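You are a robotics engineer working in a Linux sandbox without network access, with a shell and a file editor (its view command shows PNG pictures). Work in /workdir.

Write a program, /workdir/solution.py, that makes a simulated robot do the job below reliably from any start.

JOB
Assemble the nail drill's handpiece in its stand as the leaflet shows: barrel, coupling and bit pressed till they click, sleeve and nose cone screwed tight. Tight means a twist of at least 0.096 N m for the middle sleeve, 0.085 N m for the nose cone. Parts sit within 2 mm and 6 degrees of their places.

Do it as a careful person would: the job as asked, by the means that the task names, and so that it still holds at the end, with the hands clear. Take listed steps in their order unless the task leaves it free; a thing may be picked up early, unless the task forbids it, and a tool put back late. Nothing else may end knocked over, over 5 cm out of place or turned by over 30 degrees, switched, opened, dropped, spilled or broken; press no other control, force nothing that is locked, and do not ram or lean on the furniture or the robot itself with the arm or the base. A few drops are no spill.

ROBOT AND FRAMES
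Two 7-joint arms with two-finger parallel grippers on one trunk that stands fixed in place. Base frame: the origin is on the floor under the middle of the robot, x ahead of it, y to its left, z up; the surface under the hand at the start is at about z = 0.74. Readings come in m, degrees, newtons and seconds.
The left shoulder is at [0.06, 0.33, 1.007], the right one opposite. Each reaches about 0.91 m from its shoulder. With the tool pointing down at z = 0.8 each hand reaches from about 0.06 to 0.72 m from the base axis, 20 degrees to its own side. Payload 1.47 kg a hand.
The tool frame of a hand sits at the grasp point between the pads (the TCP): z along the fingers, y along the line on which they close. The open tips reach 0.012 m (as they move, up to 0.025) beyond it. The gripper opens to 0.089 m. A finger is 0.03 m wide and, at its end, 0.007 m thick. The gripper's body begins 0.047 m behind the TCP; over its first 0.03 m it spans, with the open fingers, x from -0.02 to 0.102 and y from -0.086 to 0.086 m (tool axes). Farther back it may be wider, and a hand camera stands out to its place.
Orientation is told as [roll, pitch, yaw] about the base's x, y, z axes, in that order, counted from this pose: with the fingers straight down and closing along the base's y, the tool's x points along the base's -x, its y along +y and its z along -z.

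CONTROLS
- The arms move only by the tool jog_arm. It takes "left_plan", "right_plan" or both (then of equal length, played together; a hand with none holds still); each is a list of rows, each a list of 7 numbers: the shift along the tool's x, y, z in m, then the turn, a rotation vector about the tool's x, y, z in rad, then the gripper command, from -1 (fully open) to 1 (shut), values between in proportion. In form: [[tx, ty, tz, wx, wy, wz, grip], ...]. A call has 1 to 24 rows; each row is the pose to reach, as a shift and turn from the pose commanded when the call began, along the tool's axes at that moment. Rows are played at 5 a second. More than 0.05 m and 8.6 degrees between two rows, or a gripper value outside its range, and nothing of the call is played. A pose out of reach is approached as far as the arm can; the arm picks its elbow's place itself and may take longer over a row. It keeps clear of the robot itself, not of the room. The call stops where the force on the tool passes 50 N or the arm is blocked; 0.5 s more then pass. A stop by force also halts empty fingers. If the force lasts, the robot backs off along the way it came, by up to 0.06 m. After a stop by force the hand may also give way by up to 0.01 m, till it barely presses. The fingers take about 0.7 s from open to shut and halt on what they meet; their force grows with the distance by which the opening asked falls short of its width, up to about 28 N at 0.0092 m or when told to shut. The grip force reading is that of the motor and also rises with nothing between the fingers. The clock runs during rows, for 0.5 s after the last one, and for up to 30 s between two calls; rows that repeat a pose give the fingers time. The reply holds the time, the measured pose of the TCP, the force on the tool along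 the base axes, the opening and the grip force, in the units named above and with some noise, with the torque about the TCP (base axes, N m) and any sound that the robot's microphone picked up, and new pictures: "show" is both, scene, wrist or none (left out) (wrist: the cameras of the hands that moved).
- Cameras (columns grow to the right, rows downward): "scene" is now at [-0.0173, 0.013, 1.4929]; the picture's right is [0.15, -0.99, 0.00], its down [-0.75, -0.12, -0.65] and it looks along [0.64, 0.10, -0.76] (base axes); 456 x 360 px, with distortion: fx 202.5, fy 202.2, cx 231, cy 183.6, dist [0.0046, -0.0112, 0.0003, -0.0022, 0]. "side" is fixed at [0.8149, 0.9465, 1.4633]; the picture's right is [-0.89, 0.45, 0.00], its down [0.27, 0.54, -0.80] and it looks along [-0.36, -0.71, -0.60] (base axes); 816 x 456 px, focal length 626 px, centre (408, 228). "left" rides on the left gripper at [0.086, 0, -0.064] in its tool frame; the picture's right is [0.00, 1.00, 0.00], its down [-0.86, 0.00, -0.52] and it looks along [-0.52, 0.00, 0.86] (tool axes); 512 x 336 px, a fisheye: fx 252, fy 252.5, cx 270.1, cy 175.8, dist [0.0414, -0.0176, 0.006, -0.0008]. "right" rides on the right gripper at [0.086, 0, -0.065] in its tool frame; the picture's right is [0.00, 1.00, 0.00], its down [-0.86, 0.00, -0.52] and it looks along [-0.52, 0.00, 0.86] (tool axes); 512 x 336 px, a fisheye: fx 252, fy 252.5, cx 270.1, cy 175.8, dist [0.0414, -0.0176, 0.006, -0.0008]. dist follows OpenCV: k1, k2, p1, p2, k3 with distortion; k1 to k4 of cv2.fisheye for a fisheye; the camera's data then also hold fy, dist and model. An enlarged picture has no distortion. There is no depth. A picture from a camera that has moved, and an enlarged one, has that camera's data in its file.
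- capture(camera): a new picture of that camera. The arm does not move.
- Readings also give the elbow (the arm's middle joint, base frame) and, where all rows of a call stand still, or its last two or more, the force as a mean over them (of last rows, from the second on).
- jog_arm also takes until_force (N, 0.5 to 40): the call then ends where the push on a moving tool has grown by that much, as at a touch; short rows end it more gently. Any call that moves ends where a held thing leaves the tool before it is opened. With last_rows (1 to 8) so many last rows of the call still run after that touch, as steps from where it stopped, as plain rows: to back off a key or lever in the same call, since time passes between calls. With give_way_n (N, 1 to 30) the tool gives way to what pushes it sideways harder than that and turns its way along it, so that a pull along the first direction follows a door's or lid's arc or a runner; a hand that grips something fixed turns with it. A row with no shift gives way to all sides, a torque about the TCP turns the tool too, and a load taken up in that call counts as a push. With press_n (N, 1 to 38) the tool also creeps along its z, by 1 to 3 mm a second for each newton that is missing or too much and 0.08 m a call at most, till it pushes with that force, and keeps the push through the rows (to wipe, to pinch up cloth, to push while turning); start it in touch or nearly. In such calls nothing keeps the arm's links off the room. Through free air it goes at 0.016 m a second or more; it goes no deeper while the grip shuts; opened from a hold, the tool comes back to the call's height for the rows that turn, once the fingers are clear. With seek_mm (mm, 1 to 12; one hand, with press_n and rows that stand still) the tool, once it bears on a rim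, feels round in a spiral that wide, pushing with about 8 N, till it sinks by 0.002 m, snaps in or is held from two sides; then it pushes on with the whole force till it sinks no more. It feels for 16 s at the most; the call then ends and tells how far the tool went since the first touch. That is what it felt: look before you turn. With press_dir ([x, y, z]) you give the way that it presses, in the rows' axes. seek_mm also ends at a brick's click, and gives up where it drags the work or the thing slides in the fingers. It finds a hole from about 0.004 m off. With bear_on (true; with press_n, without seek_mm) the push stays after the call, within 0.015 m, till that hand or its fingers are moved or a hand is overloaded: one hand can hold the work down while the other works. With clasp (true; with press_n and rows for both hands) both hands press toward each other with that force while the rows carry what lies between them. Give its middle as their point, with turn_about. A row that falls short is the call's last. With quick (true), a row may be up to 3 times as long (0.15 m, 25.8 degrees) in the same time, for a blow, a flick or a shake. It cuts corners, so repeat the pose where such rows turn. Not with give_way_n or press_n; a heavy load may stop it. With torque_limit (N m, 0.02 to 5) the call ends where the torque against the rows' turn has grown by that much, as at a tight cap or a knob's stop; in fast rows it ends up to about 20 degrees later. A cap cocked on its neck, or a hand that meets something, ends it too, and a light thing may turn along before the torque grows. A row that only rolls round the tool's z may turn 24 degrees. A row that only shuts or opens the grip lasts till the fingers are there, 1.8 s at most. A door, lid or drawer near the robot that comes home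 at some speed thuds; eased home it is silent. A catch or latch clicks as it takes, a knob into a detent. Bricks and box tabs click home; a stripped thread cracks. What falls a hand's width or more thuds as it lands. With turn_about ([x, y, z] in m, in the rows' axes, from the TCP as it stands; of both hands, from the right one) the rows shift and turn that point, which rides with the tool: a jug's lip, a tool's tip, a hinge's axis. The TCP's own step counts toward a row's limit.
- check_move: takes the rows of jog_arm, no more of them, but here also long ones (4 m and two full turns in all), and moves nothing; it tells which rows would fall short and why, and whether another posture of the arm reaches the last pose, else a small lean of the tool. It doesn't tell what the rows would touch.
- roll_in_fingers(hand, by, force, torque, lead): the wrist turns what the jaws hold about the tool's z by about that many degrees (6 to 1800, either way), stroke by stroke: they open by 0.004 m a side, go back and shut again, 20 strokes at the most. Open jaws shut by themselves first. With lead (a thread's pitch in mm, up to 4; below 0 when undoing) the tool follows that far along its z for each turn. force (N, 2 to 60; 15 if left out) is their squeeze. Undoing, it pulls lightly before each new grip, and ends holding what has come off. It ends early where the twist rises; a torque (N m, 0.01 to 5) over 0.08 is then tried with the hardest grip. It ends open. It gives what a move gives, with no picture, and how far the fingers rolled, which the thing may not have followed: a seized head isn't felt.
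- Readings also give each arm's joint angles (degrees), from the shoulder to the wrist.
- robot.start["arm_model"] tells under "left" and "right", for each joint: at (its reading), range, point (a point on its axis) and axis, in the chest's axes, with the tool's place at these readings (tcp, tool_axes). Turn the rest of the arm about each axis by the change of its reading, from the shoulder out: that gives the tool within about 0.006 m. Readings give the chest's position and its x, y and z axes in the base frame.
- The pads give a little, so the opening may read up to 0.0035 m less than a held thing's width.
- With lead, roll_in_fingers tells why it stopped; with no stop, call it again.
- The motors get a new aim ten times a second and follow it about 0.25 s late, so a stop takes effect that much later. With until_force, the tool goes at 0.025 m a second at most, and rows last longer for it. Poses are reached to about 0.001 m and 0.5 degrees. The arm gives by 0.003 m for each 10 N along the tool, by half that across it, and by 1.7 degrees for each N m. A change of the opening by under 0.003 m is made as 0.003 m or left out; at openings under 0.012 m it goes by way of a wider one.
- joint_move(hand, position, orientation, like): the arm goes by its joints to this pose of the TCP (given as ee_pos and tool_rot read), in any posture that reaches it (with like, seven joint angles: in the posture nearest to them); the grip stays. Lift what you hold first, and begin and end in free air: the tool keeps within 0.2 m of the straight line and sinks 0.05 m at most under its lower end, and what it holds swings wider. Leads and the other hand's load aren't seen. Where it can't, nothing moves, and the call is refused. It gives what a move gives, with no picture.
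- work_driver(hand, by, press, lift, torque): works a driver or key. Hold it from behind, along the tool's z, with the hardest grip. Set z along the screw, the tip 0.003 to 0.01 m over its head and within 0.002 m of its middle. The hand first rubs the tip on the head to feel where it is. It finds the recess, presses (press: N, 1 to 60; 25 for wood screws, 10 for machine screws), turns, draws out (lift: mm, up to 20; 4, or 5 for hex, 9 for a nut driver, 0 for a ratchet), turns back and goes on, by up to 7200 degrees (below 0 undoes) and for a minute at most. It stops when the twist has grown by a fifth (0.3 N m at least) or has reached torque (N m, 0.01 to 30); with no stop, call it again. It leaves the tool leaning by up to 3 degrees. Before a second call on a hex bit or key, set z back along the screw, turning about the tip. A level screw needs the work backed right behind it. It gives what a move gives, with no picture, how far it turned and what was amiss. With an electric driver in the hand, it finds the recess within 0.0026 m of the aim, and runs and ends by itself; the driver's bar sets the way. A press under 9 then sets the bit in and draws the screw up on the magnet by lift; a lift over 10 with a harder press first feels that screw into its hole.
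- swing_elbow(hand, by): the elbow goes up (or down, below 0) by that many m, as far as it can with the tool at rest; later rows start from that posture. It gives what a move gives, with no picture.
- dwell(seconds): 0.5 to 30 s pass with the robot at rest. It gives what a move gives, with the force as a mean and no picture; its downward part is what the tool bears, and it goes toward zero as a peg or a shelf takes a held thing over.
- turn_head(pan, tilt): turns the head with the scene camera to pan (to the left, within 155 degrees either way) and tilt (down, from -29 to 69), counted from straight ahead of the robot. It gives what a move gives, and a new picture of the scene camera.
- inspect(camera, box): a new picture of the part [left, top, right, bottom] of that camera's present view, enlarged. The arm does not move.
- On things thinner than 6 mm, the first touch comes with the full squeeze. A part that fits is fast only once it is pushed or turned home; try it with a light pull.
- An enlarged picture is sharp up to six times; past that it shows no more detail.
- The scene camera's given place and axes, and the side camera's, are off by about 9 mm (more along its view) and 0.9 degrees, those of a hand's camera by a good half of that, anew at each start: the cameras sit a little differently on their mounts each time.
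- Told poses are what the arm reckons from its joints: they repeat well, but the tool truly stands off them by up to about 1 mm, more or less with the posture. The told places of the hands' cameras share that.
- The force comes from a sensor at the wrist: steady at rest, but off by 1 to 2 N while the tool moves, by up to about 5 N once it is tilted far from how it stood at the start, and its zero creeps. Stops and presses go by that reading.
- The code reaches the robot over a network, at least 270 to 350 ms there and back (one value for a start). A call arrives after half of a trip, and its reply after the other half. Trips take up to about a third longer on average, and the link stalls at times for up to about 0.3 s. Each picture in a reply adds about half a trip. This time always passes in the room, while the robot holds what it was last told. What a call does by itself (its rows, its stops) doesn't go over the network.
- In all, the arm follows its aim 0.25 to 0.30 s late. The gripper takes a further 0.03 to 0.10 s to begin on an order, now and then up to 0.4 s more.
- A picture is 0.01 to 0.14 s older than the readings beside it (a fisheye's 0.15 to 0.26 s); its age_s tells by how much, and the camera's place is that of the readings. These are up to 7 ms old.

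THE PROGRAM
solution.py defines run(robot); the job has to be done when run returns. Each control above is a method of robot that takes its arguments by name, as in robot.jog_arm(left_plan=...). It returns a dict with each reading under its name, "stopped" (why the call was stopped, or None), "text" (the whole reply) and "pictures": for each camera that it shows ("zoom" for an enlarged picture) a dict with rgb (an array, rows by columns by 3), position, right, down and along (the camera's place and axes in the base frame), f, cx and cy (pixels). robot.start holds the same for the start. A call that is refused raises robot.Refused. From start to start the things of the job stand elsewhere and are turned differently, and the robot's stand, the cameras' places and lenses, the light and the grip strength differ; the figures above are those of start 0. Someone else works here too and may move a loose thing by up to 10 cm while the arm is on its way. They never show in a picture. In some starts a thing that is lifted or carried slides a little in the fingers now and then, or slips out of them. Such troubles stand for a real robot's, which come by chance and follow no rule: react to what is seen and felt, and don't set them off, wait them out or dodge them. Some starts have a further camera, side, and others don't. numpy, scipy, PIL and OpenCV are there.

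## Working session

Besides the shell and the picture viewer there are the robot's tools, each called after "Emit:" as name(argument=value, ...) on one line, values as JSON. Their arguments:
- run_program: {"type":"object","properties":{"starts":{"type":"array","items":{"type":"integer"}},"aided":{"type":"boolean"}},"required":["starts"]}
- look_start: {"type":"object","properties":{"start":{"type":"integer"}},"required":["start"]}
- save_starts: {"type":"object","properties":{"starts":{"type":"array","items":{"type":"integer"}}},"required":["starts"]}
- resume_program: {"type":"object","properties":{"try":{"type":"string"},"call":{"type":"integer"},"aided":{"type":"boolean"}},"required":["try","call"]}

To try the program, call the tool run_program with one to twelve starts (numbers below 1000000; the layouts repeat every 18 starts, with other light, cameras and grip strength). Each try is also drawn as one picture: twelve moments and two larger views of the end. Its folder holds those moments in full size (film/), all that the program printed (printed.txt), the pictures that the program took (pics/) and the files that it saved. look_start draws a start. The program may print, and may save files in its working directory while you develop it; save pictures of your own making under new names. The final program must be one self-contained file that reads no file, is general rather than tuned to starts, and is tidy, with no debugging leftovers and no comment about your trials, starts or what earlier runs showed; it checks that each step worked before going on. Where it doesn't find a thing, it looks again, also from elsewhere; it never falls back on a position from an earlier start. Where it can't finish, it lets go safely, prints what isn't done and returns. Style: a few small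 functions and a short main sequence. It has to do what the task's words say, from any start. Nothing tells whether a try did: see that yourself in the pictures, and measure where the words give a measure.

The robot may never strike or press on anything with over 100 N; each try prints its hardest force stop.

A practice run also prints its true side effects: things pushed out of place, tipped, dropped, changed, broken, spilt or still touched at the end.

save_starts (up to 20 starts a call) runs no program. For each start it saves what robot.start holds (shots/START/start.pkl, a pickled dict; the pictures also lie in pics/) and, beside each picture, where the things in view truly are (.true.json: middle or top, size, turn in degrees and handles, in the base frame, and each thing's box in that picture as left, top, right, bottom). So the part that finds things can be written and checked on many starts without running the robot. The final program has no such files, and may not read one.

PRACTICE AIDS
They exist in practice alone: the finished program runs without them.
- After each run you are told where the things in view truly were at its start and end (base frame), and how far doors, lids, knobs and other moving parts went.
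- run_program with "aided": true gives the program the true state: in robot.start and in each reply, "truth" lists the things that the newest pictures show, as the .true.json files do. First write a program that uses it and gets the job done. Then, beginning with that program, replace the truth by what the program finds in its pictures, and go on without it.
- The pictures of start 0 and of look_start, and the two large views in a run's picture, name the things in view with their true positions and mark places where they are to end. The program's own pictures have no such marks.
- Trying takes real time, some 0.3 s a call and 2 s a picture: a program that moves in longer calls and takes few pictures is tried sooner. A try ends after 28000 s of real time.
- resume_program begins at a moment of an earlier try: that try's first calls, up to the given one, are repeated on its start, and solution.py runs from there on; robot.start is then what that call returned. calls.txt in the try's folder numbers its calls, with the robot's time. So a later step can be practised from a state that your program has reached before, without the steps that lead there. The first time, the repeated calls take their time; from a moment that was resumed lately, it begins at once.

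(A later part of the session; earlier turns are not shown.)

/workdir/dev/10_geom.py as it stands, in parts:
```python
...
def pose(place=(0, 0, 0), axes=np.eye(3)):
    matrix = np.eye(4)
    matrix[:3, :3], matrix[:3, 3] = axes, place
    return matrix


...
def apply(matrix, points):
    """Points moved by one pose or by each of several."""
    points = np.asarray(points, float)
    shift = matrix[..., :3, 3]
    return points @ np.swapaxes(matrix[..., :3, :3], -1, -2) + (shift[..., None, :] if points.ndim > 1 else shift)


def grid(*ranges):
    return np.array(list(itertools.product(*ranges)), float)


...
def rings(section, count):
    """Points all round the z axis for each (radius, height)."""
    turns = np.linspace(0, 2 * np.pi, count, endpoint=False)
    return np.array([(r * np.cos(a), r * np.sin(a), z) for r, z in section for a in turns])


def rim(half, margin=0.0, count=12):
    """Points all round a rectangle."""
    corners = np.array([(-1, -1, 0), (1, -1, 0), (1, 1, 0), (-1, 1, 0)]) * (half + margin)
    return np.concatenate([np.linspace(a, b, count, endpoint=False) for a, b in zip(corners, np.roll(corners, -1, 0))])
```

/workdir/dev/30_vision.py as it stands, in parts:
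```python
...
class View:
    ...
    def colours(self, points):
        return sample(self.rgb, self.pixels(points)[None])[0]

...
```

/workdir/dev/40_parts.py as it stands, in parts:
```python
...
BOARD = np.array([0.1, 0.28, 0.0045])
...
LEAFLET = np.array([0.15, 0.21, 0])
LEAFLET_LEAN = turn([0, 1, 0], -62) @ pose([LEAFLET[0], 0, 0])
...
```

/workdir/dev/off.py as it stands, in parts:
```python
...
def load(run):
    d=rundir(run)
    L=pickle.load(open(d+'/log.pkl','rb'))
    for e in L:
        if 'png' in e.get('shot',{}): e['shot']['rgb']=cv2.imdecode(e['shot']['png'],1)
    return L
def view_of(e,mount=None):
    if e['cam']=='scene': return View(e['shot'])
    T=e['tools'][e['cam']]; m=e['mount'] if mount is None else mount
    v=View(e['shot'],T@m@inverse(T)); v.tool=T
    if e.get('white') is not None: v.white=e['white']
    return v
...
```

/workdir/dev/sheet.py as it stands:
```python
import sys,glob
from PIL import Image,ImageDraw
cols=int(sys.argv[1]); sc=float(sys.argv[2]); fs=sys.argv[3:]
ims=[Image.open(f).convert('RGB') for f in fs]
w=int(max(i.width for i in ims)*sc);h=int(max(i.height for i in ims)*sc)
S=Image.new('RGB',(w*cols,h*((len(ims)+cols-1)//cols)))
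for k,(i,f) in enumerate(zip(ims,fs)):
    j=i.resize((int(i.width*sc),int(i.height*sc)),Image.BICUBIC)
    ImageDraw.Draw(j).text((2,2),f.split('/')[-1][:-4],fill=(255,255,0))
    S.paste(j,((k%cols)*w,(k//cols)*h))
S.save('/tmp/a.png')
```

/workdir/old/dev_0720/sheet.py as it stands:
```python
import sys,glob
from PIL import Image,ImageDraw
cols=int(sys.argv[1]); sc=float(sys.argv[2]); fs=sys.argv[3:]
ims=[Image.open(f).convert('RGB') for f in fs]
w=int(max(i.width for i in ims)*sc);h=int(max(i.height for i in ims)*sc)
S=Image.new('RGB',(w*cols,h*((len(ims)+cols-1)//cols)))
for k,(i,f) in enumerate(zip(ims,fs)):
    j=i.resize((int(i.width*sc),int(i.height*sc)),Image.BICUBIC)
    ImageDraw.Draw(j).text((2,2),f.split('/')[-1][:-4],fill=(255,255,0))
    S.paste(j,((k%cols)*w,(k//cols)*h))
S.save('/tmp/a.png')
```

Emit:
run_program(starts=[0,1,7,8,9,10,11,12], aided=true)

```text
start 0: the program ran to its end; ended at 277 s after 131 calls; force stops 0; side effects: none; picture: runs/015_start0/film.png
truly, at the start (base frame, m): handpiece stand middle [0.652, 0.15, 0.772], turned -90.0 degrees; drill motor middle [0.617, 0.354, 0.783], turned -39.0 degrees; ball bearing middle [0.692, 0.05, 0.76], turned -90.0 degrees; chuck spindle middle [0.692, -0.015, 0.777], turned -90.0 degrees; lock ring middle [0.735, -0.118, 0.758], turned -78.0 degrees; handpiece barrel middle [0.698, 0.413, 0.762], turned -119.0 degrees; shaft coupling middle [0.735, 0.124, 0.755], turned -99.0 degrees; middle sleeve middle [0.749, 0.228, 0.761], turned -5.0 degrees; nose cone middle [0.699, -0.158, 0.752], turned 168.0 degrees; carbide barrel bit middle [0.606, -0.05, 0.769], turned -90.0 degrees; pink t-shirt middle [0.749, -0.267, 0.784], its own corners (two of the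 hem, then the upper outer ends) [[0.655, -0.275, 0.743], [0.759, -0.249, 0.742], [0.668, -0.396, 0.752], [0.68, -0.208, 0.741]], the middle of its top edge [0.859, -0.299, 0.745], 12% lying open; handpiece lesson board middle [0.642, 0.15, 0.755], turned -90.0 degrees
truly, at the end (base frame, m): handpiece stand middle [0.652, 0.15, 0.772], turned -90.0 degrees; drill motor middle [0.617, 0.354, 0.783], turned -39.0 degrees; ball bearing middle [0.692, 0.05, 0.76], turned -90.0 degrees; chuck spindle middle [0.692, -0.015, 0.777], turned -90.0 degrees; lock ring middle [0.735, -0.118, 0.758], turned -78.0 degrees; handpiece barrel middle [0.698, 0.413, 0.762], turned -119.0 degrees; shaft coupling middle [0.735, 0.124, 0.755], turned -99.0 degrees; middle sleeve middle [0.749, 0.228, 0.761], turned -5.0 degrees; nose cone middle [0.699, -0.158, 0.752], turned 168.0 degrees; carbide barrel bit middle [0.606, -0.05, 0.769], turned -90.0 degrees; handpiece lesson board middle [0.642, 0.15, 0.755], turned -90.0 degrees; pink t-shirt middle [0.749, -0.267, 0.784], its own corners (two of the hem, then the upper outer ends) [[0.655, -0.275, 0.743], [0.759, -0.249, 0.742], [0.668, -0.396, 0.752], [0.68, -0.208, 0.741]], the middle of its top edge [0.859, -0.299, 0.745], 12% lying open; leaflet middle [0.906, 0.114, 0.873], turned -86.0 degrees

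start 1: the program ran to its end; ended at 23 s after 10 calls; force stops 0; side effects: none; picture: runs/015_start1/film.png
truly, at the start (base frame, m): handpiece stand middle [0.663, -0.071, 0.772], turned 0.0 degrees; drill motor middle [0.687, 0.243, 0.774], turned 158.0 degrees; ball bearing middle [0.652, -0.153, 0.76], turned -90.0 degrees; chuck spindle middle [0.652, -0.218, 0.777], turned -90.0 degrees; lock ring middle [0.52, -0.078, 0.758], turned -144.0 degrees; handpiece barrel middle [0.638, 0.285, 0.753], turned 66.0 degrees; shaft coupling middle [0.73, 0.013, 0.746], turned 35.0 degrees; middle sleeve middle [0.609, 0.057, 0.763], turned -47.0 degrees; nose cone middle [0.435, -0.159, 0.751], turned -82.0 degrees; carbide barrel bit middle [0.566, -0.253, 0.769], turned -90.0 degrees; handpiece lesson board middle [0.603, -0.053, 0.755], turned -90.0 degrees
truly, at the end (base frame, m): handpiece stand middle [0.663, -0.071, 0.772], turned 0.0 degrees; drill motor middle [0.687, 0.243, 0.774], turned 158.0 degrees; ball bearing middle [0.652, -0.153, 0.76], turned -90.0 degrees; chuck spindle middle [0.652, -0.218, 0.777], turned -90.0 degrees; lock ring middle [0.52, -0.078, 0.758], turned -144.0 degrees; handpiece barrel middle [0.638, 0.285, 0.753], turned 66.0 degrees; shaft coupling middle [0.73, 0.013, 0.746], turned 35.0 degrees; middle sleeve middle [0.609, 0.057, 0.763], turned -47.0 degrees; nose cone middle [0.435, -0.159, 0.751], turned -82.0 degrees; carbide barrel bit middle [0.566, -0.253, 0.769], turned -90.0 degrees; pink t-shirt middle [0.699, -0.467, 0.784], its own corners (two of the hem, then the upper outer ends) [[0.605, -0.475, 0.743], [0.709, -0.449, 0.742], [0.618, -0.596, 0.752], [0.63, -0.408, 0.741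]], the middle of its top edge [0.809, -0.499, 0.745], 12% lying open

start 7: the program ran to its end; ended at 785 s after 371 calls; force stops 0; side effects: none; picture: runs/015_start7/film.png
truly, at the start (base frame, m): handpiece stand middle [0.602, 0.05, 0.772], turned -90.0 degrees; drill motor middle [0.542, 0.307, 0.783], turned 3.0 degrees; ball bearing middle [0.642, -0.05, 0.76], turned -90.0 degrees; chuck spindle middle [0.642, -0.115, 0.777], turned -90.0 degrees; lock ring middle [0.535, -0.12, 0.758], turned 6.0 degrees; handpiece barrel middle [0.658, 0.351, 0.753], turned 13.0 degrees; shaft coupling middle [0.707, 0.149, 0.746], turned -95.0 degrees; middle sleeve middle [0.618, 0.241, 0.763], turned -86.0 degrees; nose cone middle [0.577, 0.19, 0.763], turned -147.0 degrees; carbide barrel bit middle [0.556, -0.15, 0.769], turned -90.0 degrees; handpiece lesson board middle [0.592, 0.05, 0.755], turned -90.0 degrees; pink t-shirt middle [0.699, -0.367, 0.784], its own corners (two of the hem, then the upper outer ends) [[0.605, -0.375, 0.743], [0.709, -0.349, 0.742], [0.618, -0.496, 0.752], [0.63, -0.308, 0.741]], the middle of its top edge [0.809, -0.399, 0.745], 12% lying open
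truly, at the end (base frame, m): handpiece stand middle [0.602, 0.05, 0.772], turned -90.0 degrees; drill motor middle [0.542, 0.307, 0.783], turned 3.0 degrees; ball bearing middle [0.642, -0.05, 0.76], turned -90.0 degrees; chuck spindle middle [0.642, -0.115, 0.777], turned -90.0 degrees; lock ring middle [0.535, -0.12, 0.758], turned 6.0 degrees; handpiece barrel middle [0.658, 0.351, 0.753], turned 13.0 degrees; shaft coupling middle [0.707, 0.149, 0.746], turned -95.0 degrees; middle sleeve middle [0.618, 0.241, 0.763], turned -86.0 degrees; nose cone middle [0.577, 0.19, 0.763], turned -147.0 degrees; carbide barrel bit middle [0.556, -0.15, 0.769], turned -90.0 degrees; red desk lamp lower arm middle [0.945, 0.919, 0.959], turned to 0.0 degrees (shut -35.0, open 35.0); red desk lamp swivel middle [0.956, 0.92, 0.807], turned to -0.0 degrees (shut -150.0, open 150.0); television remote next button middle [1.07, 0.813, 0.77], slid to -0.0 (shut 0.0, open 0.002); television remote middle [1.08, 0.83, 0.759], turned 150.0 degrees; pink t-shirt middle [0.699, -0.367, 0.784], its own corners (two of the hem, then the upper outer ends) [[0.605, -0.375, 0.743], [0.709, -0.349, 0.742], [0.618, -0.496, 0.752], [0.63, -0.308, 0.741]], the middle of its top edge [0.809, -0.399, 0.745], 12% lying open
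truly, parts that move: red desk lamp lower arm turns from -35 (shut) to 35 (open) degrees: 0 at the start, 0 to 0 on the way, 0 at the end; red desk lamp swivel turns from -150 (shut) to 150 (open) degrees: -0 at the start, -0 to -0 on the way, -0 at the end; television remote next button slides from 0 (shut) to 2 (open) mm: -0 at the start, -0 to -0 on the way, -0 at the end

start 8: the program ran to its end; ended at 278 s after 135 calls; force stops 0; side effects: none; picture: runs/015_start8/film.png
truly, at the start (base frame, m): handpiece stand middle [0.652, 0.05, 0.772], turned -90.0 degrees; drill motor middle [0.769, 0.372, 0.774], turned -132.0 degrees; ball bearing middle [0.692, -0.05, 0.76], turned -90.0 degrees; chuck spindle middle [0.692, -0.115, 0.777], turned -90.0 degrees; lock ring middle [0.591, -0.098, 0.758], turned 143.0 degrees; handpiece barrel middle [0.637, 0.328, 0.762], turned -111.0 degrees; shaft coupling middle [0.649, -0.055, 0.755], turned -65.0 degrees; middle sleeve middle [0.649, 0.17, 0.763], turned -39.0 degrees; nose cone middle [0.608, -0.043, 0.763], turned 113.0 degrees; carbide barrel bit middle [0.606, -0.15, 0.769], turned -90.0 degrees
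truly, at the end (base frame, m): handpiece stand middle [0.652, 0.05, 0.772], turned -90.0 degrees; drill motor middle [0.769, 0.372, 0.774], turned -132.0 degrees; ball bearing middle [0.692, -0.05, 0.76], turned -90.0 degrees; chuck spindle middle [0.692, -0.115, 0.777], turned -90.0 degrees; lock ring middle [0.591, -0.098, 0.758], turned 143.0 degrees; handpiece barrel middle [0.637, 0.328, 0.762], turned -111.0 degrees; shaft coupling middle [0.649, -0.055, 0.755], turned -65.0 degrees; middle sleeve middle [0.649, 0.17, 0.763], turned -39.0 degrees; nose cone middle [0.608, -0.043, 0.763], turned 113.0 degrees; carbide barrel bit middle [0.606, -0.15, 0.769], turned -90.0 degrees; handpiece lesson board middle [0.642, 0.05, 0.755], turned -90.0 degrees; pink t-shirt middle [0.749, -0.367, 0.784], its own corners (two of the hem, then the upper outer ends) [[0.655, -0.375, 0.743], [0.759, -0.349, 0.742], [0.668, -0.496, 0.752], [0.68, -0.308, 0.741]], the middle of its top edge [0.859, -0.399, 0.745], 12% lying open; leaflet middle [0.882, 0.064, 0.873], turned -83.0 degrees

start 9: the program ran to its end; ended at 269 s after 122 calls; force stops 0; side effects: none; picture: runs/015_start9/film.png
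truly, at the start (base frame, m): handpiece stand middle [0.608, 0.002, 0.772], turned -89.0 degrees; drill motor middle [0.613, 0.349, 0.774], turned -151.0 degrees; ball bearing middle [0.649, -0.098, 0.76], turned -89.0 degrees; chuck spindle middle [0.649, -0.163, 0.777], turned -89.0 degrees; lock ring middle [0.52, -0.095, 0.758], turned -14.0 degrees; handpiece barrel middle [0.54, 0.2, 0.762], turned 96.0 degrees; shaft coupling middle [0.622, 0.139, 0.755], turned -138.0 degrees; middle sleeve middle [0.683, 0.168, 0.763], turned -79.0 degrees; nose cone middle [0.533, -0.178, 0.763], turned -166.0 degrees; carbide barrel bit middle [0.564, -0.199, 0.769], turned -89.0 degrees; handpiece lesson board middle [0.598, 0.002, 0.755], turned -89.0 degrees; pink t-shirt middle [0.699, -0.417, 0.784], its own corners (two of the hem, then the upper outer ends) [[0.605, -0.425, 0.743], [0.709, -0.399, 0.742], [0.618, -0.546, 0.752], [0.63, -0.358, 0.741]], the middle of its top edge [0.809, -0.449, 0.745], 12% lying open
truly, at the end (base frame, m): handpiece stand middle [0.608, 0.002, 0.772], turned -89.0 degrees; drill motor middle [0.613, 0.349, 0.774], turned -151.0 degrees; ball bearing middle [0.649, -0.098, 0.76], turned -89.0 degrees; chuck spindle middle [0.649, -0.163, 0.777], turned -89.0 degrees; lock ring middle [0.52, -0.095, 0.758], turned -14.0 degrees; handpiece barrel middle [0.54, 0.2, 0.762], turned 96.0 degrees; shaft coupling middle [0.622, 0.139, 0.755], turned -138.0 degrees; middle sleeve middle [0.683, 0.168, 0.763], turned -79.0 degrees; nose cone middle [0.533, -0.178, 0.763], turned -166.0 degrees; carbide barrel bit middle [0.564, -0.199, 0.769], turned -89.0 degrees; pink t-shirt middle [0.699, -0.417, 0.784], its own corners (two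 of the hem, then the upper outer ends) [[0.605, -0.425, 0.743], [0.709, -0.399, 0.742], [0.618, -0.546, 0.752], [0.63, -0.358, 0.741]], the middle of its top edge [0.809, -0.449, 0.745], 12% lying open; handpiece lesson board middle [0.598, 0.002, 0.755], turned -89.0 degrees; leaflet middle [0.857, -0.061, 0.873], turned -97.0 degrees

start 10: the program ran to its end; ended at 976 s after 458 calls; force stops 0; side effects: none; picture: runs/015_start10/film.png
truly, at the start (base frame, m): handpiece stand middle [0.602, 0.0, 0.772], turned -90.0 degrees; drill motor middle [0.603, 0.226, 0.783], turned 144.0 degrees; ball bearing middle [0.642, -0.1, 0.76], turned -90.0 degrees; chuck spindle middle [0.642, -0.165, 0.777], turned -90.0 degrees; lock ring middle [0.687, -0.237, 0.758], turned -131.0 degrees; handpiece barrel middle [0.705, 0.356, 0.753], turned -100.0 degrees; shaft coupling middle [0.706, 0.204, 0.746], turned -74.0 degrees; middle sleeve middle [0.611, 0.136, 0.763], turned -103.0 degrees; nose cone middle [0.66, -0.31, 0.752], turned -3.0 degrees; carbide barrel bit middle [0.556, -0.2, 0.769], turned -90.0 degrees; handpiece lesson board middle [0.592, 0.0, 0.755], turned -90.0 degrees; leaflet middle [0.85, 0.084, 0.873], turned -94.0 degrees
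truly, at the end (base frame, m): handpiece stand middle [0.602, 0.0, 0.772], turned -90.0 degrees; drill motor middle [0.603, 0.226, 0.783], turned 144.0 degrees; ball bearing middle [0.642, -0.1, 0.76], turned -90.0 degrees; chuck spindle middle [0.642, -0.165, 0.777], turned -90.0 degrees; lock ring middle [0.687, -0.237, 0.758], turned -131.0 degrees; handpiece barrel middle [0.705, 0.356, 0.753], turned -100.0 degrees; shaft coupling middle [0.706, 0.204, 0.746], turned -74.0 degrees; middle sleeve middle [0.611, 0.136, 0.763], turned -103.0 degrees; nose cone middle [0.66, -0.31, 0.752], turned -3.0 degrees; carbide barrel bit middle [0.556, -0.2, 0.769], turned -90.0 degrees; red desk lamp swivel middle [0.956, 0.87, 0.807], turned to -0.0 degrees (shut -150.0, open 150.0); red desk lamp lower arm middle [0.945, 0.869, 0.959], turned to 0.0 degrees (shut -35.0, open 35.0); television remote next button middle [1.07, 0.763, 0.77], slid to -0.0 (shut 0.0, open 0.002); television remote middle [1.08, 0.78, 0.759], turned 150.0 degrees; pink t-shirt middle [0.699, -0.417, 0.784], its own corners (two of the hem, then the upper outer ends) [[0.605, -0.425, 0.743], [0.709, -0.399, 0.742], [0.618, -0.546, 0.752], [0.63, -0.358, 0.741]], the middle of its top edge [0.809, -0.449, 0.745], 12% lying open
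truly, parts that move: pink box right front ear turns from 90 (shut) to 0 (open) degrees: -0 at the start, -0 to -0 on the way, -0 at the end; pink box inner wall turns from 90 (shut) to 0 (open) degrees: 0 at the start, 0 to 0 on the way, 0 at the end; pink box wall top turns from 90 (shut) to 0 (open) degrees: -0 at the start, -0 to -0 on the way, -0 at the end; pink box front wall turns from 90 (shut) to 0 (open) degrees: -0 at the start, -0 to -0 on the way, -0 at the end; red desk lamp lower arm turns from -35 (shut) to 35 (open) degrees: 0 at the start, 0 to 0 on the way, 0 at the end; red desk lamp swivel turns from -150 (shut) to 150 (open) degrees: -0 at the start, -0 to -0 on the way, -0 at the end; television remote next button slides from 0 (shut) to 2 (open) mm: -0 at the start, -0 to -0 on the way, -0 at the end; card terminal ok button slides from 0 (shut) to 2 (open) mm: -0 at the start, -0 to -0 on the way, -0 at the end

start 11: the program ran to its end; ended at 286 s after 128 calls; force stops 0; side effects: none; picture: runs/015_start11/film.png
truly, at the start (base frame, m): handpiece stand middle [0.634, -0.057, 0.772], turned -115.0 degrees; drill motor middle [0.596, 0.269, 0.774], turned 41.0 degrees; ball bearing middle [0.642, -0.15, 0.76], turned -90.0 degrees; chuck spindle middle [0.642, -0.215, 0.777], turned -90.0 degrees; lock ring middle [0.634, -0.317, 0.758], turned 20.0 degrees; handpiece barrel middle [0.764, 0.16, 0.753], turned 141.0 degrees; shaft coupling middle [0.71, 0.077, 0.746], turned -142.0 degrees; middle sleeve middle [0.597, 0.101, 0.763], turned 162.0 degrees; nose cone middle [0.528, -0.234, 0.763], turned 95.0 degrees; carbide barrel bit middle [0.556, -0.25, 0.769], turned -90.0 degrees; handpiece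 lesson board middle [0.592, -0.05, 0.755], turned -90.0 degrees
truly, at the end (base frame, m): handpiece stand middle [0.634, -0.057, 0.772], turned -115.0 degrees; drill motor middle [0.596, 0.269, 0.774], turned 41.0 degrees; ball bearing middle [0.642, -0.15, 0.76], turned -90.0 degrees; chuck spindle middle [0.642, -0.215, 0.777], turned -90.0 degrees; lock ring middle [0.634, -0.317, 0.758], turned 20.0 degrees; handpiece barrel middle [0.764, 0.16, 0.753], turned 141.0 degrees; shaft coupling middle [0.71, 0.077, 0.746], turned -142.0 degrees; middle sleeve middle [0.597, 0.101, 0.763], turned 162.0 degrees; nose cone middle [0.528, -0.234, 0.763], turned 95.0 degrees; carbide barrel bit middle [0.556, -0.25, 0.769], turned -90.0 degrees; pink t-shirt middle [0.699, -0.467, 0.784], its own corners (two of the hem, then the upper outer ends) [[0.605, -0.475, 0.743], [0.709, -0.449, 0.742], [0.618, -0.596, 0.752], [0.63, -0.408, 0.741]], the middle of its top edge [0.809, -0.499, 0.745], 12% lying open; handpiece lesson board middle [0.592, -0.05, 0.755], turned -90.0 degrees; leaflet middle [0.87, -0.093, 0.873], turned -85.0 degrees

start 12: the program ran to its end; ended at 281 s after 132 calls; force stops 0; side effects: none; picture: runs/015_start12/film.png
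truly, at the start (base frame, m): handpiece stand middle [0.684, -0.054, 0.772], turned -165.0 degrees; drill motor middle [0.789, 0.231, 0.774], turned 155.0 degrees; ball bearing middle [0.692, -0.15, 0.76], turned -90.0 degrees; chuck spindle middle [0.692, -0.215, 0.777], turned -90.0 degrees; lock ring middle [0.612, -0.159, 0.758], turned 58.0 degrees; handpiece barrel middle [0.587, 0.156, 0.762], turned 79.0 degrees; shaft coupling middle [0.667, 0.149, 0.755], turned -108.0 degrees; middle sleeve middle [0.767, 0.091, 0.754], turned 2.0 degrees; nose cone middle [0.529, -0.196, 0.754], turned -28.0 degrees; carbide barrel bit middle [0.606, -0.25, 0.769], turned -90.0 degrees; handpiece lesson board middle [0.642, -0.05, 0.755], turned -90.0 degrees
truly, at the end (base frame, m): handpiece stand middle [0.684, -0.054, 0.772], turned -165.0 degrees; drill motor middle [0.789, 0.231, 0.774], turned 155.0 degrees; ball bearing middle [0.692, -0.15, 0.76], turned -90.0 degrees; chuck spindle middle [0.692, -0.215, 0.777], turned -90.0 degrees; lock ring middle [0.612, -0.159, 0.758], turned 58.0 degrees; handpiece barrel middle [0.587, 0.156, 0.762], turned 79.0 degrees; shaft coupling middle [0.667, 0.149, 0.755], turned -108.0 degrees; middle sleeve middle [0.767, 0.091, 0.754], turned 2.0 degrees; nose cone middle [0.529, -0.196, 0.754], turned -28.0 degrees; carbide barrel bit middle [0.606, -0.25, 0.769], turned -90.0 degrees; handpiece lesson board middle [0.642, -0.05, 0.755], turned -90.0 degrees; pink t-shirt middle [0.749, -0.467, 0.784], its own corners (two of the hem, then the upper outer ends) [[0.655, -0.475, 0.743], [0.759, -0.449, 0.742], [0.668, -0.596, 0.752], [0.68, -0.408, 0.741]], the middle of its top edge [0.859, -0.499, 0.745], 12% lying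 open; leaflet middle [0.913, -0.075, 0.873], turned -80.0 degrees
```

```bash
cd /workdir && cat runs/015_start1/out.txt | cut -c1-200 | tail -12; echo; cut -c1-170 runs/015_start0/out.txt; for n in 7 10; do grep -h "missing" runs/015_start$n/out.txt; done
```

```text
  17   scene 0.41692916 0.27956954 0.7447969
  17 Traceback (most recent call last):
  File "solution.py", line 1008, in run
    get_bearings(rig, bench)
    ~~~~~~~~~~~~^^^^^^^^^^^^
  File "solution.py", line 837, in get_bearings
    overview(rig, bench)
    ~~~~~~~~^^^^^^^^^^^^
  File "solution.py", line 804, in overview
    raise Trouble("the lesson board, the stand and the leaflet were not all seen")
<run_path>.Trouble: the lesson board, the stand and the leaflet were not all seen


   9   scene 0.7785167 0.72799504 0.8129623
  12   calib left 0 70 [0.6606, 0.1459, 0.7417] 0.5649
  15   calib left 90 45 [0.6554, 0.1391, 0.7462] 0.6559
  18   calib left 20 42 [0.6526, 0.1568, 0.7496] 0.6295
  20   calib left 60 28 [0.6515, 0.1506, 0.7519] 0.6531
  25   calib left 0 21 [0.6516, 0.1508, 0.7519] 0.6382
  25   calibrated [0.0088, -0.0042, -0.0096, 0.0026, 0.0032, 0.013, 0.6516, 0.1507, 0.7519] 0.2117
  37   calib right 0 70 [0.6495, 0.1486, 0.7612] 0.5753
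  41   calib right 90 45 [0.6503, 0.1439, 0.7582] 0.587
  45   calib right 20 42 [0.6491, 0.1456, 0.7598] 0.6248
  50   calib right 60 28 [0.6496, 0.1456, 0.7594] 0.5955
  57   calib right 0 21 [0.6465, 0.1499, 0.7576] 0.6652
  57   calibrated [-0.0027, -0.0003, 0.009, 0.0027, 0.0027, -0.006, 0.6519, 0.1499, 0.7522] 0.826
  61 == checkpoint 40 bearings t 82.4
  63   survey [0.542, -0.1804, 0.7492] [0.37, 0.21, 0.18, 0.18, 0.13, 0.13]
  68   examine right [0.6963, -0.1457, 0.7582] nose cone 0.3982
  73     #46 found nose cone 0.44 alt 0.23 flip 0.20 err 0.7 tilt 107/107 [0.698, -0.158, 0.752] [-0.29, -0.91, -0.3]
  76   survey [0.742, -0.1799, 0.7492] [0.51, 0.33, 0.21, 0.14, 0.12]
  80   examine right [0.7342, -0.11, 0.7582] lock ring 0.575
  87     #54 found lock ring 0.52 alt 0.44 flip 0.52 err 1.8 tilt 179/0 [0.734, -0.118, 0.759] [0.0, 0.0, -1.0]
  95   examine right [0.8169, -0.2011, 0.7582] middle sleeve 0.2593
 106   survey [0.7414, 0.0401, 0.7492] [0.46, 0.18, 0.16, 0.14, 0.14]
 110   examine left [0.7407, 0.1136, 0.7582] coupling 0.54
 117     #70 found coupling 0.50 alt 0.33 flip 0.47 err 1.1 tilt 89/90 [0.734, 0.124, 0.755] [-0.99, 0.13, 0.0]
 120   survey [0.5414, 0.0396, 0.7492] [0.2, 0.2, 0.17, 0.15, 0.13, 0.13]
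 123   survey [0.5409, 0.2596, 0.7492] [0.51, 0.23, 0.22, 0.17, 0.14, 0.13]
 128   examine left [0.6165, 0.3551, 0.7582] motor 0.5074
 134     #78 found motor 0.46 alt 0.23 flip 0.43 err 1.4 tilt 0/0 [0.616, 0.355, 0.784] [-0.0, 0.0, 1.0]
 137   survey [0.7409, 0.2601, 0.7492] [0.54, 0.51, 0.5, 0.29, 0.24, 0.18, 0.16, 0.16]
 146   examine left [0.7189, 0.4033, 0.7582] barrel 0.4596
 154     #86 found barrel 0.51 alt 0.32 flip 0.22 err 1.5 tilt 89/90 [0.697, 0.414, 0.762] [-0.87, 0.48, 0.0]
 161   examine left [0.746, 0.2285, 0.7582] lock ring 0.3471
 170     #92 found middle sleeve 0.18 alt 0.20 flip 0.15 err 8.9 tilt 96/76 [0.75, 0.236, 0.757] [0.99, 0.05, -0.11]
 182   examine left [0.7173, 0.2323, 0.7582] bearing 0.4789
 190     #100 found lock ring 0.42 alt 0.32 flip 0.42 err 371.6 tilt 50/0 [0.691, 0.251, 0.753] [0.53, 0.56, 0.64]
 198   examine left [0.7792, 0.2218, 0.7582] middle sleeve 0.4359
 206     #108 found middle sleeve 0.50 alt 0.20 flip 0.17 err 0.5 tilt 75/76 [0.749, 0.228, 0.761] [-0.97, 0.08, 0.24]
 209   survey [0.7403, 0.4801, 0.7492] [0.18, 0.17]
 212   survey [0.5403, 0.4796, 0.7492] [0.24, 0.2, 0.16, 0.15]
 219   examine left [0.6914, 0.05, 0.7642] bearing 0.555
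 229     #118 found bearing 0.53 alt 0.17 flip 0.39 err 0.7 tilt 0/0 [0.691, 0.051, 0.76] [0.0, 0.0, 1.0]
 244   examine right [0.6916, -0.015, 0.7642] spindle 0.5351
 252     #125 found spindle 0.51 alt 0.32 flip 0.10 err 1.1 tilt 1/0 [0.692, -0.015, 0.778] [-0.01, 0.01, 1.0]
 259   examine right [0.6067, -0.0502, 0.7642] bit 0.5044
 266     #131 found bit 0.45 alt 0.13 flip 0.12 err 0.8 tilt 3/3 [0.606, -0.05, 0.77] [-0.06, 0.01, 1.0]
 266 missing []
 266 == checkpoint 131 searched t 276.4
 784 missing ['bit']
 926 missing ['nose cone']
```

```bash
cd /workdir && for n in 7 8 9 10 11 12; do echo "== $n"; grep -h "scene\|calibrated\|found\|missing\|Trouble" runs/015_start$n/out.txt | cut -c6-105 | sed 's/found //; s/ \[[-0-9., ]*\]$//' | awk '{$1=$1};1' | head -22; done; grep -h scene runs/015_start1/out.txt; python3 dev/sheet.py 3 0.8 $(ls runs/015_start1/pics/*zoom*.png | head -3)
```

```text
== 7
scene 0.7478484 0.8134937 0.83452165
calibrated [-0.0036, 0.0019, 0.0025, -0.0042, 0.0009, 0.0089, 0.6018, 0.0506, 0.7524] 0.3502
calibrated [0.0025, 0.001, 0.0039, 0.0045, -0.003, -0.0051, 0.6022, 0.0498, 0.7522] 0.2678
#57 spindle 0.43 alt 0.35 flip 0.11 err 0.9 tilt 0/0 [0.642, -0.115, 0.778] [-0.01, 0.0, 1
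#65 lock ring 0.61 alt 0.46 flip 0.61 err 0.4 tilt 0/0 [0.535, -0.12, 0.758] [0.0, -0.0, 1
#73 middle sleeve 0.48 alt 0.27 flip 0.21 err 0.7 tilt 90/90 [0.618, 0.242, 0.763] [1.0, 0
#77 nose cone 0.35 alt 0.31 flip 0.17 err 1.3 tilt 0/0 [0.576, 0.191, 0.764] [0.0, -0.0, 1
#81 motor 0.48 alt 0.22 flip 0.44 err 1.2 tilt 0/0 [0.542, 0.307, 0.784]
#89 coupling 0.56 alt 0.18 flip 0.52 err 0.3 tilt 90/90 [0.707, 0.149, 0.746] [-0.08, -1.0
#98 barrel 0.42 alt 0.24 flip 0.22 err 0.4 tilt 89/90 [0.658, 0.351, 0.753] [0.97, 0.23, 0
#110 bearing 0.53 alt 0.17 flip 0.40 err 0.3 tilt 2/0 [0.642, -0.05, 0.76] [0.01, -0.04, 1
#114 lock ring 0.59 alt 0.50 flip 0.59 err 0.4 tilt 179/0 [0.535, -0.12, 0.758] [0.0, 0.0,
#122 spindle 0.26 alt 0.16 flip 0.25 err 540.7 tilt 89/0 [0.345, -0.566, 0.755] [-1.0, 0.0
#128 nose cone 0.13 alt 0.11 flip 0.11 err 842.4 tilt 88/0 [0.271, -0.595, 0.747] [-0.66,
#136 nose cone 0.18 alt 0.15 flip 0.14 err 847.4 tilt 58/0 [0.336, -0.622, 0.751] [-0.47,
#140 nose cone 0.15 alt 0.10 flip 0.11 err 861.6 tilt 89/0 [0.305, -0.628, 0.751] [-0.66,
#146 lock ring 0.17 alt 0.13 flip 0.16 err 448.6 tilt 103/0 [0.197, -0.414, 0.753] [0.97,
#152 bearing 0.06 alt 0.16 flip 0.07 err 560.7 tilt 121/0 [0.196, -0.389, 0.74] [0.85, -0.
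#159 nose cone 0.21 alt 0.20 flip 0.21 err 538.9 tilt 75/0 [0.192, -0.187, 0.755] [-0.97,
#171 lock ring 0.13 alt 0.10 flip 0.19 err 350.2 tilt 117/0 [0.198, -0.024, 0.75] [0.89, 0
#185 lock ring 0.18 alt 0.15 flip 0.17 err 619.4 tilt 72/0 [0.195, 0.398, 0.746] [-0.95, -
#193 bearing 0.10 alt 0.14 flip 0.07 err 789.6 tilt 56/0 [0.176, 0.587, 0.749] [-0.56, -0.
== 8
scene 0.5872186 0.7784318 0.8108498
calibrated [0.0001, 0.0072, 0.0064, 0.0012, -0.001, -0.0034, 0.6515, 0.0495, 0.7514] 0.2305
calibrated [0.0002, -0.0004, 0.0034, 0.0094, -0.004, 0.0097, 0.6518, 0.0513, 0.7533] 0.5757
#58 nose cone 0.38 alt 0.18 flip 0.18 err 1.1 tilt 2/0 [0.608, -0.043, 0.764] [0.01, -0.05
#66 lock ring 0.61 alt 0.49 flip 0.61 err 1.2 tilt 179/0 [0.591, -0.097, 0.759] [-0.0, 0.0
#74 coupling 0.53 alt 0.27 flip 0.48 err 1.7 tilt 89/90 [0.648, -0.054, 0.756] [-0.91, -0.
#82 nose cone 0.21 alt 0.11 flip 0.15 err 100.2 tilt 122/0 [0.58, 0.053, 0.773] [0.84, 0.0
#90 middle sleeve 0.47 alt 0.33 flip 0.18 err 1.3 tilt 89/90 [0.648, 0.169, 0.762] [-0.63,
#99 nose cone 0.31 alt 0.32 flip 0.24 err 352.8 tilt 179/0 [0.695, 0.299, 0.765] [-0.01, -
#103 barrel 0.50 alt 0.18 flip 0.21 err 1.1 tilt 91/91 [0.637, 0.327, 0.761] [-0.96, 0.28,
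#113 motor 0.47 alt 0.16 flip 0.45 err 0.5 tilt 0/0 [0.769, 0.372, 0.774] [-0.0, -0.0, 1.0
#123 bearing 0.56 alt 0.23 flip 0.43 err 1.5 tilt 0/0 [0.692, -0.049, 0.761] [-0.01, 0.0,
#131 spindle 0.51 alt 0.45 flip 0.12 err 1.8 tilt 0/0 [0.692, -0.114, 0.778] [-0.0, 0.0, 1
#135 bit 0.52 alt 0.15 flip 0.13 err 1.3 tilt 3/3 [0.606, -0.149, 0.77]
missing
== 9
scene 0.7413733 0.8191377 0.84244555
calibrated [-0.0073, -0.0031, 0.009, -0.0027, 0.0123, -0.0026, 0.6085, 0.0016, 0.7523] 0.3636
calibrated [-0.0004, -0.0035, 0.0088, -0.0014, 0.0062, 0.0056, 0.6078, 0.0021, 0.7516] 0.3273
#50 nose cone 0.44 alt 0.22 flip 0.15 err 0.4 tilt 0/0 [0.533, -0.178, 0.763] [0.0, 0.0, 1
#62 lock ring 0.54 alt 0.43 flip 0.54 err 1.0 tilt 179/0 [0.519, -0.095, 0.757] [-0.0, 0.0
#73 barrel 0.50 alt 0.28 flip 0.17 err 1.0 tilt 90/90 [0.541, 0.2, 0.762] [-0.99, -0.11, -
#81 middle sleeve 0.56 alt 0.18 flip 0.20 err 0.8 tilt 89/90 [0.684, 0.168, 0.762] [-0.98,
#87 coupling 0.60 alt 0.21 flip 0.57 err 0.4 tilt 90/90 [0.622, 0.139, 0.755] [-0.67, 0.74
#95 motor 0.51 alt 0.19 flip 0.47 err 0.8 tilt 0/0 [0.613, 0.349, 0.774]
#101 middle sleeve 0.53 alt 0.49 flip 0.20 err 1.4 tilt 89/90 [0.684, 0.169, 0.763] [-0.98
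#112 bearing 0.55 alt 0.23 flip 0.42 err 1.1 tilt 0/0 [0.649, -0.097, 0.759] [-0.01, 0.0,
#118 spindle 0.41 alt 0.29 flip 0.15 err 1.7 tilt 3/0 [0.651, -0.164, 0.777] [-0.03, 0.04,
#122 bit 0.52 alt 0.37 flip 0.09 err 1.1 tilt 2/3 [0.563, -0.199, 0.768] [-0.03, 0.02, 1.0
missing
== 10
scene 0.705191 0.8761888 0.8574454
calibrated [0.0044, -0.0009, 0.0002, -0.0014, -0.0045, 0.0043, 0.6015, -0.0004, 0.752] 0.6954
calibrated [-0.0025, 0.0042, 0.0001, -0.0029, 0.0075, -0.006, 0.603, -0.0003, 0.7519] 0.609
#51 lock ring 0.61 alt 0.46 flip 0.61 err 1.3 tilt 179/0 [0.688, -0.238, 0.758] [0.0, -0.0
#64 middle sleeve 0.39 alt 0.28 flip 0.19 err 1.0 tilt 90/90 [0.61, 0.136, 0.762] [0.97, -
#70 motor 0.47 alt 0.28 flip 0.43 err 0.4 tilt 0/0 [0.603, 0.226, 0.783]
#79 coupling 0.56 alt 0.30 flip 0.50 err 1.4 tilt 89/90 [0.706, 0.203, 0.746] [0.26, -0.96
#88 barrel 0.36 alt 0.25 flip 0.22 err 1.0 tilt 90/90 [0.704, 0.356, 0.752] [0.99, -0.16,
#92 motor 0.49 alt 0.14 flip 0.44 err 0.4 tilt 0/0 [0.603, 0.226, 0.783]
#98 motor 0.48 alt 0.16 flip 0.43 err 0.4 tilt 0/0 [0.603, 0.226, 0.783]
#108 bearing 0.55 alt 0.19 flip 0.42 err 1.0 tilt 0/0 [0.643, -0.101, 0.76] [-0.01, 0.0, 1
#115 spindle 0.51 alt 0.26 flip 0.13 err 1.2 tilt 0/0 [0.643, -0.165, 0.778] [-0.0, 0.0, 1
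#121 nose cone 0.18 alt 0.08 flip 0.13 err 209.5 tilt 27/107 [0.56, -0.126, 0.761] [0.24,
#127 bit 0.55 alt 0.22 flip 0.15 err 1.3 tilt 3/3 [0.557, -0.201, 0.769] [-0.07, 0.01, 1.0
#136 spindle 0.20 alt 0.17 flip 0.18 err 526.0 tilt 90/0 [0.375, -0.618, 0.76] [-1.0, -0.0
#142 spindle 0.25 alt 0.19 flip 0.23 err 573.0 tilt 94/0 [0.278, -0.606, 0.737] [-1.0, 0.0
#150 nose cone 0.12 alt 0.13 flip 0.09 err 484.2 tilt 90/107 [0.322, -0.657, 0.742] [0.69,
#154 spindle 0.27 alt 0.25 flip 0.25 err 600.7 tilt 97/0 [0.233, -0.603, 0.735] [-0.99, 0.
#162 bearing 0.15 alt 0.16 flip 0.12 err 650.8 tilt 89/0 [0.317, -0.664, 0.743] [-0.84, -0
#170 nose cone 0.17 alt 0.14 flip 0.17 err 478.1 tilt 75/107 [0.192, -0.407, 0.752] [-0.97
#176 spindle 0.16 alt 0.13 flip 0.14 err 503.7 tilt 89/0 [0.206, -0.417, 0.751] [0.01, 1.0
#185 nose cone 0.17 alt 0.10 flip 0.16 err 491.3 tilt 113/107 [0.19, -0.166, 0.748] [0.91,
== 11
scene 0.84515315 0.80054104 0.82368165
calibrated [-0.0003, 0.0025, 0.0051, -0.0049, 0.0101, 0.0033, 0.6332, -0.0558, 0.7524] 0.3446
calibrated [-0.0047, 0.0043, 0.0044, 0.0096, 0.0045, -0.0017, 0.6323, -0.0561, 0.7532] 0.458
#52 lock ring 0.55 alt 0.42 flip 0.55 err 1.6 tilt 179/0 [0.634, -0.316, 0.759] [-0.0, -0.
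#56 nose cone 0.42 alt 0.20 flip 0.17 err 1.9 tilt 0/0 [0.527, -0.233, 0.765] [-0.0, -0.01
#74 middle sleeve 0.50 alt 0.32 flip 0.20 err 1.1 tilt 90/90 [0.596, 0.102, 0.762] [0.29,
#78 middle sleeve 0.51 alt 0.28 flip 0.18 err 1.0 tilt 90/90 [0.597, 0.102, 0.763] [0.29,
#93 barrel 0.51 alt 0.33 flip 0.24 err 1.3 tilt 89/90 [0.763, 0.16, 0.753] [-0.63, -0.78,
#101 coupling 0.54 alt 0.19 flip 0.51 err 0.6 tilt 90/90 [0.709, 0.077, 0.746] [-0.78, -0.
#108 motor 0.48 alt 0.21 flip 0.45 err 1.4 tilt 0/0 [0.595, 0.27, 0.774]
#118 bearing 0.52 alt 0.18 flip 0.40 err 1.3 tilt 0/0 [0.641, -0.149, 0.76] [-0.01, 0.01,
#124 spindle 0.48 alt 0.27 flip 0.12 err 1.8 tilt 0/0 [0.641, -0.214, 0.778] [-0.01, 0.01,
#128 bit 0.47 alt 0.45 flip 0.14 err 1.8 tilt 2/3 [0.555, -0.249, 0.77]
missing
== 12
scene 0.7959019 0.7509244 0.78915715
calibrated [-0.0051, 0.0017, 0.0004, -0.006, -0.0048, 0.0082, 0.6839, -0.054, 0.7522] 0.1777
calibrated [0.001, 0.0027, -0.0001, 0.0007, 0.0072, 0.0058, 0.6842, -0.0534, 0.7521] 0.2727
#48 barrel 0.26 alt 0.15 flip 0.17 err 622.1 tilt 100/90 [0.683, -0.459, 0.756] [0.12, 0.9
#65 lock ring 0.55 alt 0.38 flip 0.55 err 1.1 tilt 179/0 [0.612, -0.158, 0.758] [-0.01, 0.
#73 nose cone 0.45 alt 0.19 flip 0.17 err 1.0 tilt 0/0 [0.529, -0.195, 0.755] [-0.0, 0.0,
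#85 barrel 0.53 alt 0.31 flip 0.20 err 0.5 tilt 89/90 [0.587, 0.156, 0.762] [0.98, -0.19,
#89 coupling 0.62 alt 0.25 flip 0.58 err 0.5 tilt 90/90 [0.667, 0.149, 0.755] [-0.95, 0.31
#97 middle sleeve 0.55 alt 0.26 flip 0.20 err 0.6 tilt 89/90 [0.767, 0.091, 0.754] [-0.03,
#101 motor 0.53 alt 0.19 flip 0.49 err 0.7 tilt 0/0 [0.789, 0.231, 0.775]
#107 coupling 0.62 alt 0.18 flip 0.56 err 0.5 tilt 90/90 [0.667, 0.149, 0.755] [-0.95, 0.3
#120 bearing 0.51 alt 0.16 flip 0.39 err 1.2 tilt 2/0 [0.692, -0.149, 0.759] [0.03, 0.02,
#128 spindle 0.38 alt 0.45 flip 0.16 err 0.7 tilt 0/0 [0.692, -0.215, 0.777] [0.01, 0.01,
#132 bit 0.48 alt 0.23 flip 0.15 err 0.4 tilt 3/3 [0.606, -0.25, 0.769]
missing
  11   scene 0.42559648 0.18475324 0.7220666
  14   scene 0.45667526 0.18724848 0.7235843
  17   scene 0.41692916 0.27956954 0.7447969
```

View /tmp/a.png

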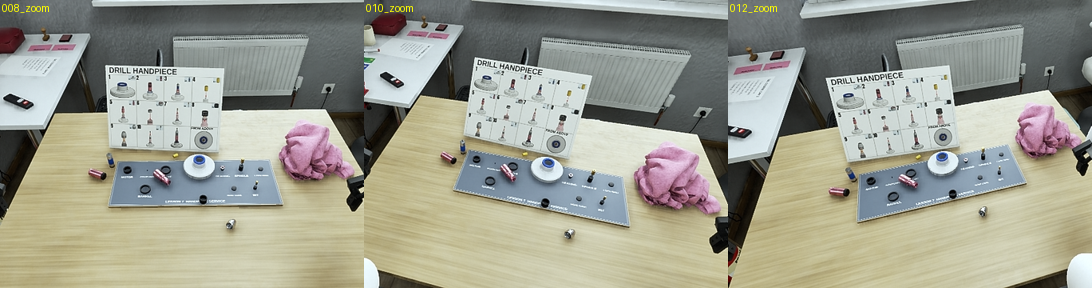

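```bash
cd /workdir && cat > /tmp/t3.py <<'E'
exec(open('/workdir/dev/off.py').read())
ims=[]
for r in ['15.%d'%n for n in (0,1,7,8,9,10,11,12)]+['14.%d'%n for n in (18,20,21,22,23,24)]:
    L=load(r); v=view_of(L[0]); T=L[-1]['truth']
    if 'handpiece lesson board' not in T: continue
    c=np.array(T['handpiece lesson board']['centre']); c[2]=.749
    ground=v.ground(.77); near=(abs(ground[...,0]-.65)<.3)&(abs(ground[...,1])<.7); med=np.median(v.rgb[near]+5,0)
    def f(P): 
        q=(v.colours(P)+5)/med; return '%.2f/%.2f'%(np.median(q[:,2]/q[:,0]),np.median(q[:,1]))
    s=np.array(T['handpiece stand']['centre']); s[2]=.767
    print(r,med,'board',f(c+rim(BOARD,-.02)),'stand',f(s+rings([(.04,0)],20)),'leaf',f(apply(pose(c+[.16,0,-.009])@LEAFLET_LEAN,rim(LEAFLET,-.09))),'wood far',f(c+grid([.2,.3],[-.35,.35,.4],[-.009])),'near',f(c+grid([-.13],[-.2,0,.2],[-.009])))
E
python3 /tmp/t3.py; grep -h "examine" runs/015_start7/out.txt | head -14 | cut -c1-90; grep -h "examine\|survey" runs/015_start10/out.txt | head -12 | cut -c1-110
```

```text
15.0 [182. 155. 121.] board 1.77/0.71 stand 1.48/1.43 leaf 1.39/1.35 wood far 0.94/1.04 near 0.98/1.13
15.1 [196. 190. 161.] board 1.33/0.90 stand 1.26/1.02 leaf 1.25/1.11 wood far 1.01/1.05 near 0.90/0.82
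15.7 [192. 164. 131.] board 1.66/0.77 stand 1.41/1.34 leaf 1.35/1.29 wood far 0.93/1.05 near 1.02/1.12
15.8 [202. 180. 144.] board 1.57/0.82 stand 1.40/1.27 leaf 1.32/1.23 wood far 0.96/1.01 near 1.01/1.08
15.9 [189. 170. 140.] board 1.72/0.74 stand 1.40/1.33 leaf 1.33/1.27 wood far 0.98/1.03 near 1.02/1.07
15.10 [197. 172. 133.] board 1.62/0.75 stand 1.45/1.29 leaf 1.38/1.20 wood far 0.95/1.00 near 1.03/1.09
15.11 [206. 178. 139.] board 1.65/0.78 stand 1.43/1.29 leaf 1.36/1.24 wood far 0.98/1.03 near 1.02/1.12
15.12 [238. 209. 169.] board 1.67/0.76 stand 1.41/1.24 leaf 1.37/1.19 wood far 0.97/1.03 near 1.03/1.07
14.18 [191. 170. 138.] board 1.54/0.84 stand 1.39/1.24 leaf 1.33/1.15 wood far 0.95/1.00 near 1.00/1.06
14.20 [189. 164. 128.] board 1.65/0.83 stand 1.44/1.34 leaf 1.36/1.27 wood far 0.92/1.06 near 0.97/1.06
14.21 [184. 159. 127.] board 1.76/0.73 stand 1.45/1.36 leaf 1.36/1.30 wood far 0.99/1.08 near 1.01/1.11
14.22 [177. 153. 120.] board 1.67/0.79 stand 1.46/1.33 leaf 1.33/1.22 wood far 0.99/1.10 near 1.00/1.11
14.23 [205. 182. 138.] board 1.70/0.73 stand 1.48/1.33 leaf 1.42/1.28 wood far 0.96/1.06 near 1.05/1.13
14.24 [185. 169. 135.] board 1.52/0.83 stand 1.47/0.89 leaf 1.36/1.29 wood far 0.90/0.97 near 1.03/1.11
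  79   examine right [0.7656, -0.3016, 0.7582] middle sleeve 0.2986
  91   examine right [0.6421, -0.1375, 0.7582] spindle 0.4444
 106   examine right [0.5416, -0.1145, 0.7582] lock ring 0.6298
 130   examine left [0.5935, 0.2386, 0.7582] middle sleeve 0.5268
 142   examine left [0.5722, 0.1882, 0.7582] nose cone 0.3703
 153   examine left [0.5429, 0.302, 0.7582] motor 0.5372
 168   examine left [0.7016, 0.139, 0.7582] coupling 0.5759
 183   examine left [0.6808, 0.3425, 0.7582] barrel 0.4507
 205   examine right [0.6418, -0.0498, 0.7642] bearing 0.5465
 220   examine right [0.5569, -0.1499, 0.7642] lock ring 0.6084
 237   examine right [0.3516, -0.5647, 0.7582] spindle 0.2951
 249   examine right [0.331, -0.6165, 0.7582] nose cone 0.2
 255   examine right [0.2908, -0.62, 0.7582] nose cone 0.2378
 266   examine right [0.3371, -0.6475, 0.7582] lock ring 0.3416
  76   survey [0.4911, -0.3307, 0.7489] [0.23, 0.23, 0.17, 0.14, 0.12]
  78   survey [0.6911, -0.3309, 0.7489] [0.56, 0.22, 0.13, 0.12]
  87   examine right [0.6896, -0.2313, 0.7579] lock ring 0.5966
  94   survey [0.6912, -0.1109, 0.7489] [0.22, 0.17, 0.17, 0.13, 0.12]
  97   survey [0.4912, -0.1107, 0.7489] [0.27, 0.22, 0.19, 0.17, 0.12]
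 108   survey [0.4914, 0.1093, 0.7489] [0.56, 0.46, 0.25, 0.24, 0.23, 0.18, 0.16, 0.15]
 114   examine left [0.584, 0.1464, 0.7579] middle sleeve 0.4666
 128   examine left [0.6102, 0.2305, 0.7579] motor 0.5411
 139   survey [0.6914, 0.1091, 0.7489] [0.4, 0.19, 0.15, 0.15, 0.13, 0.12]
 146   examine left [0.7033, 0.1865, 0.7579] coupling 0.55
 157   survey [0.6916, 0.3291, 0.7489] [0.63, 0.41, 0.3, 0.16, 0.13]
 164   examine left [0.6797, 0.3566, 0.7579] barrel 0.4514
```

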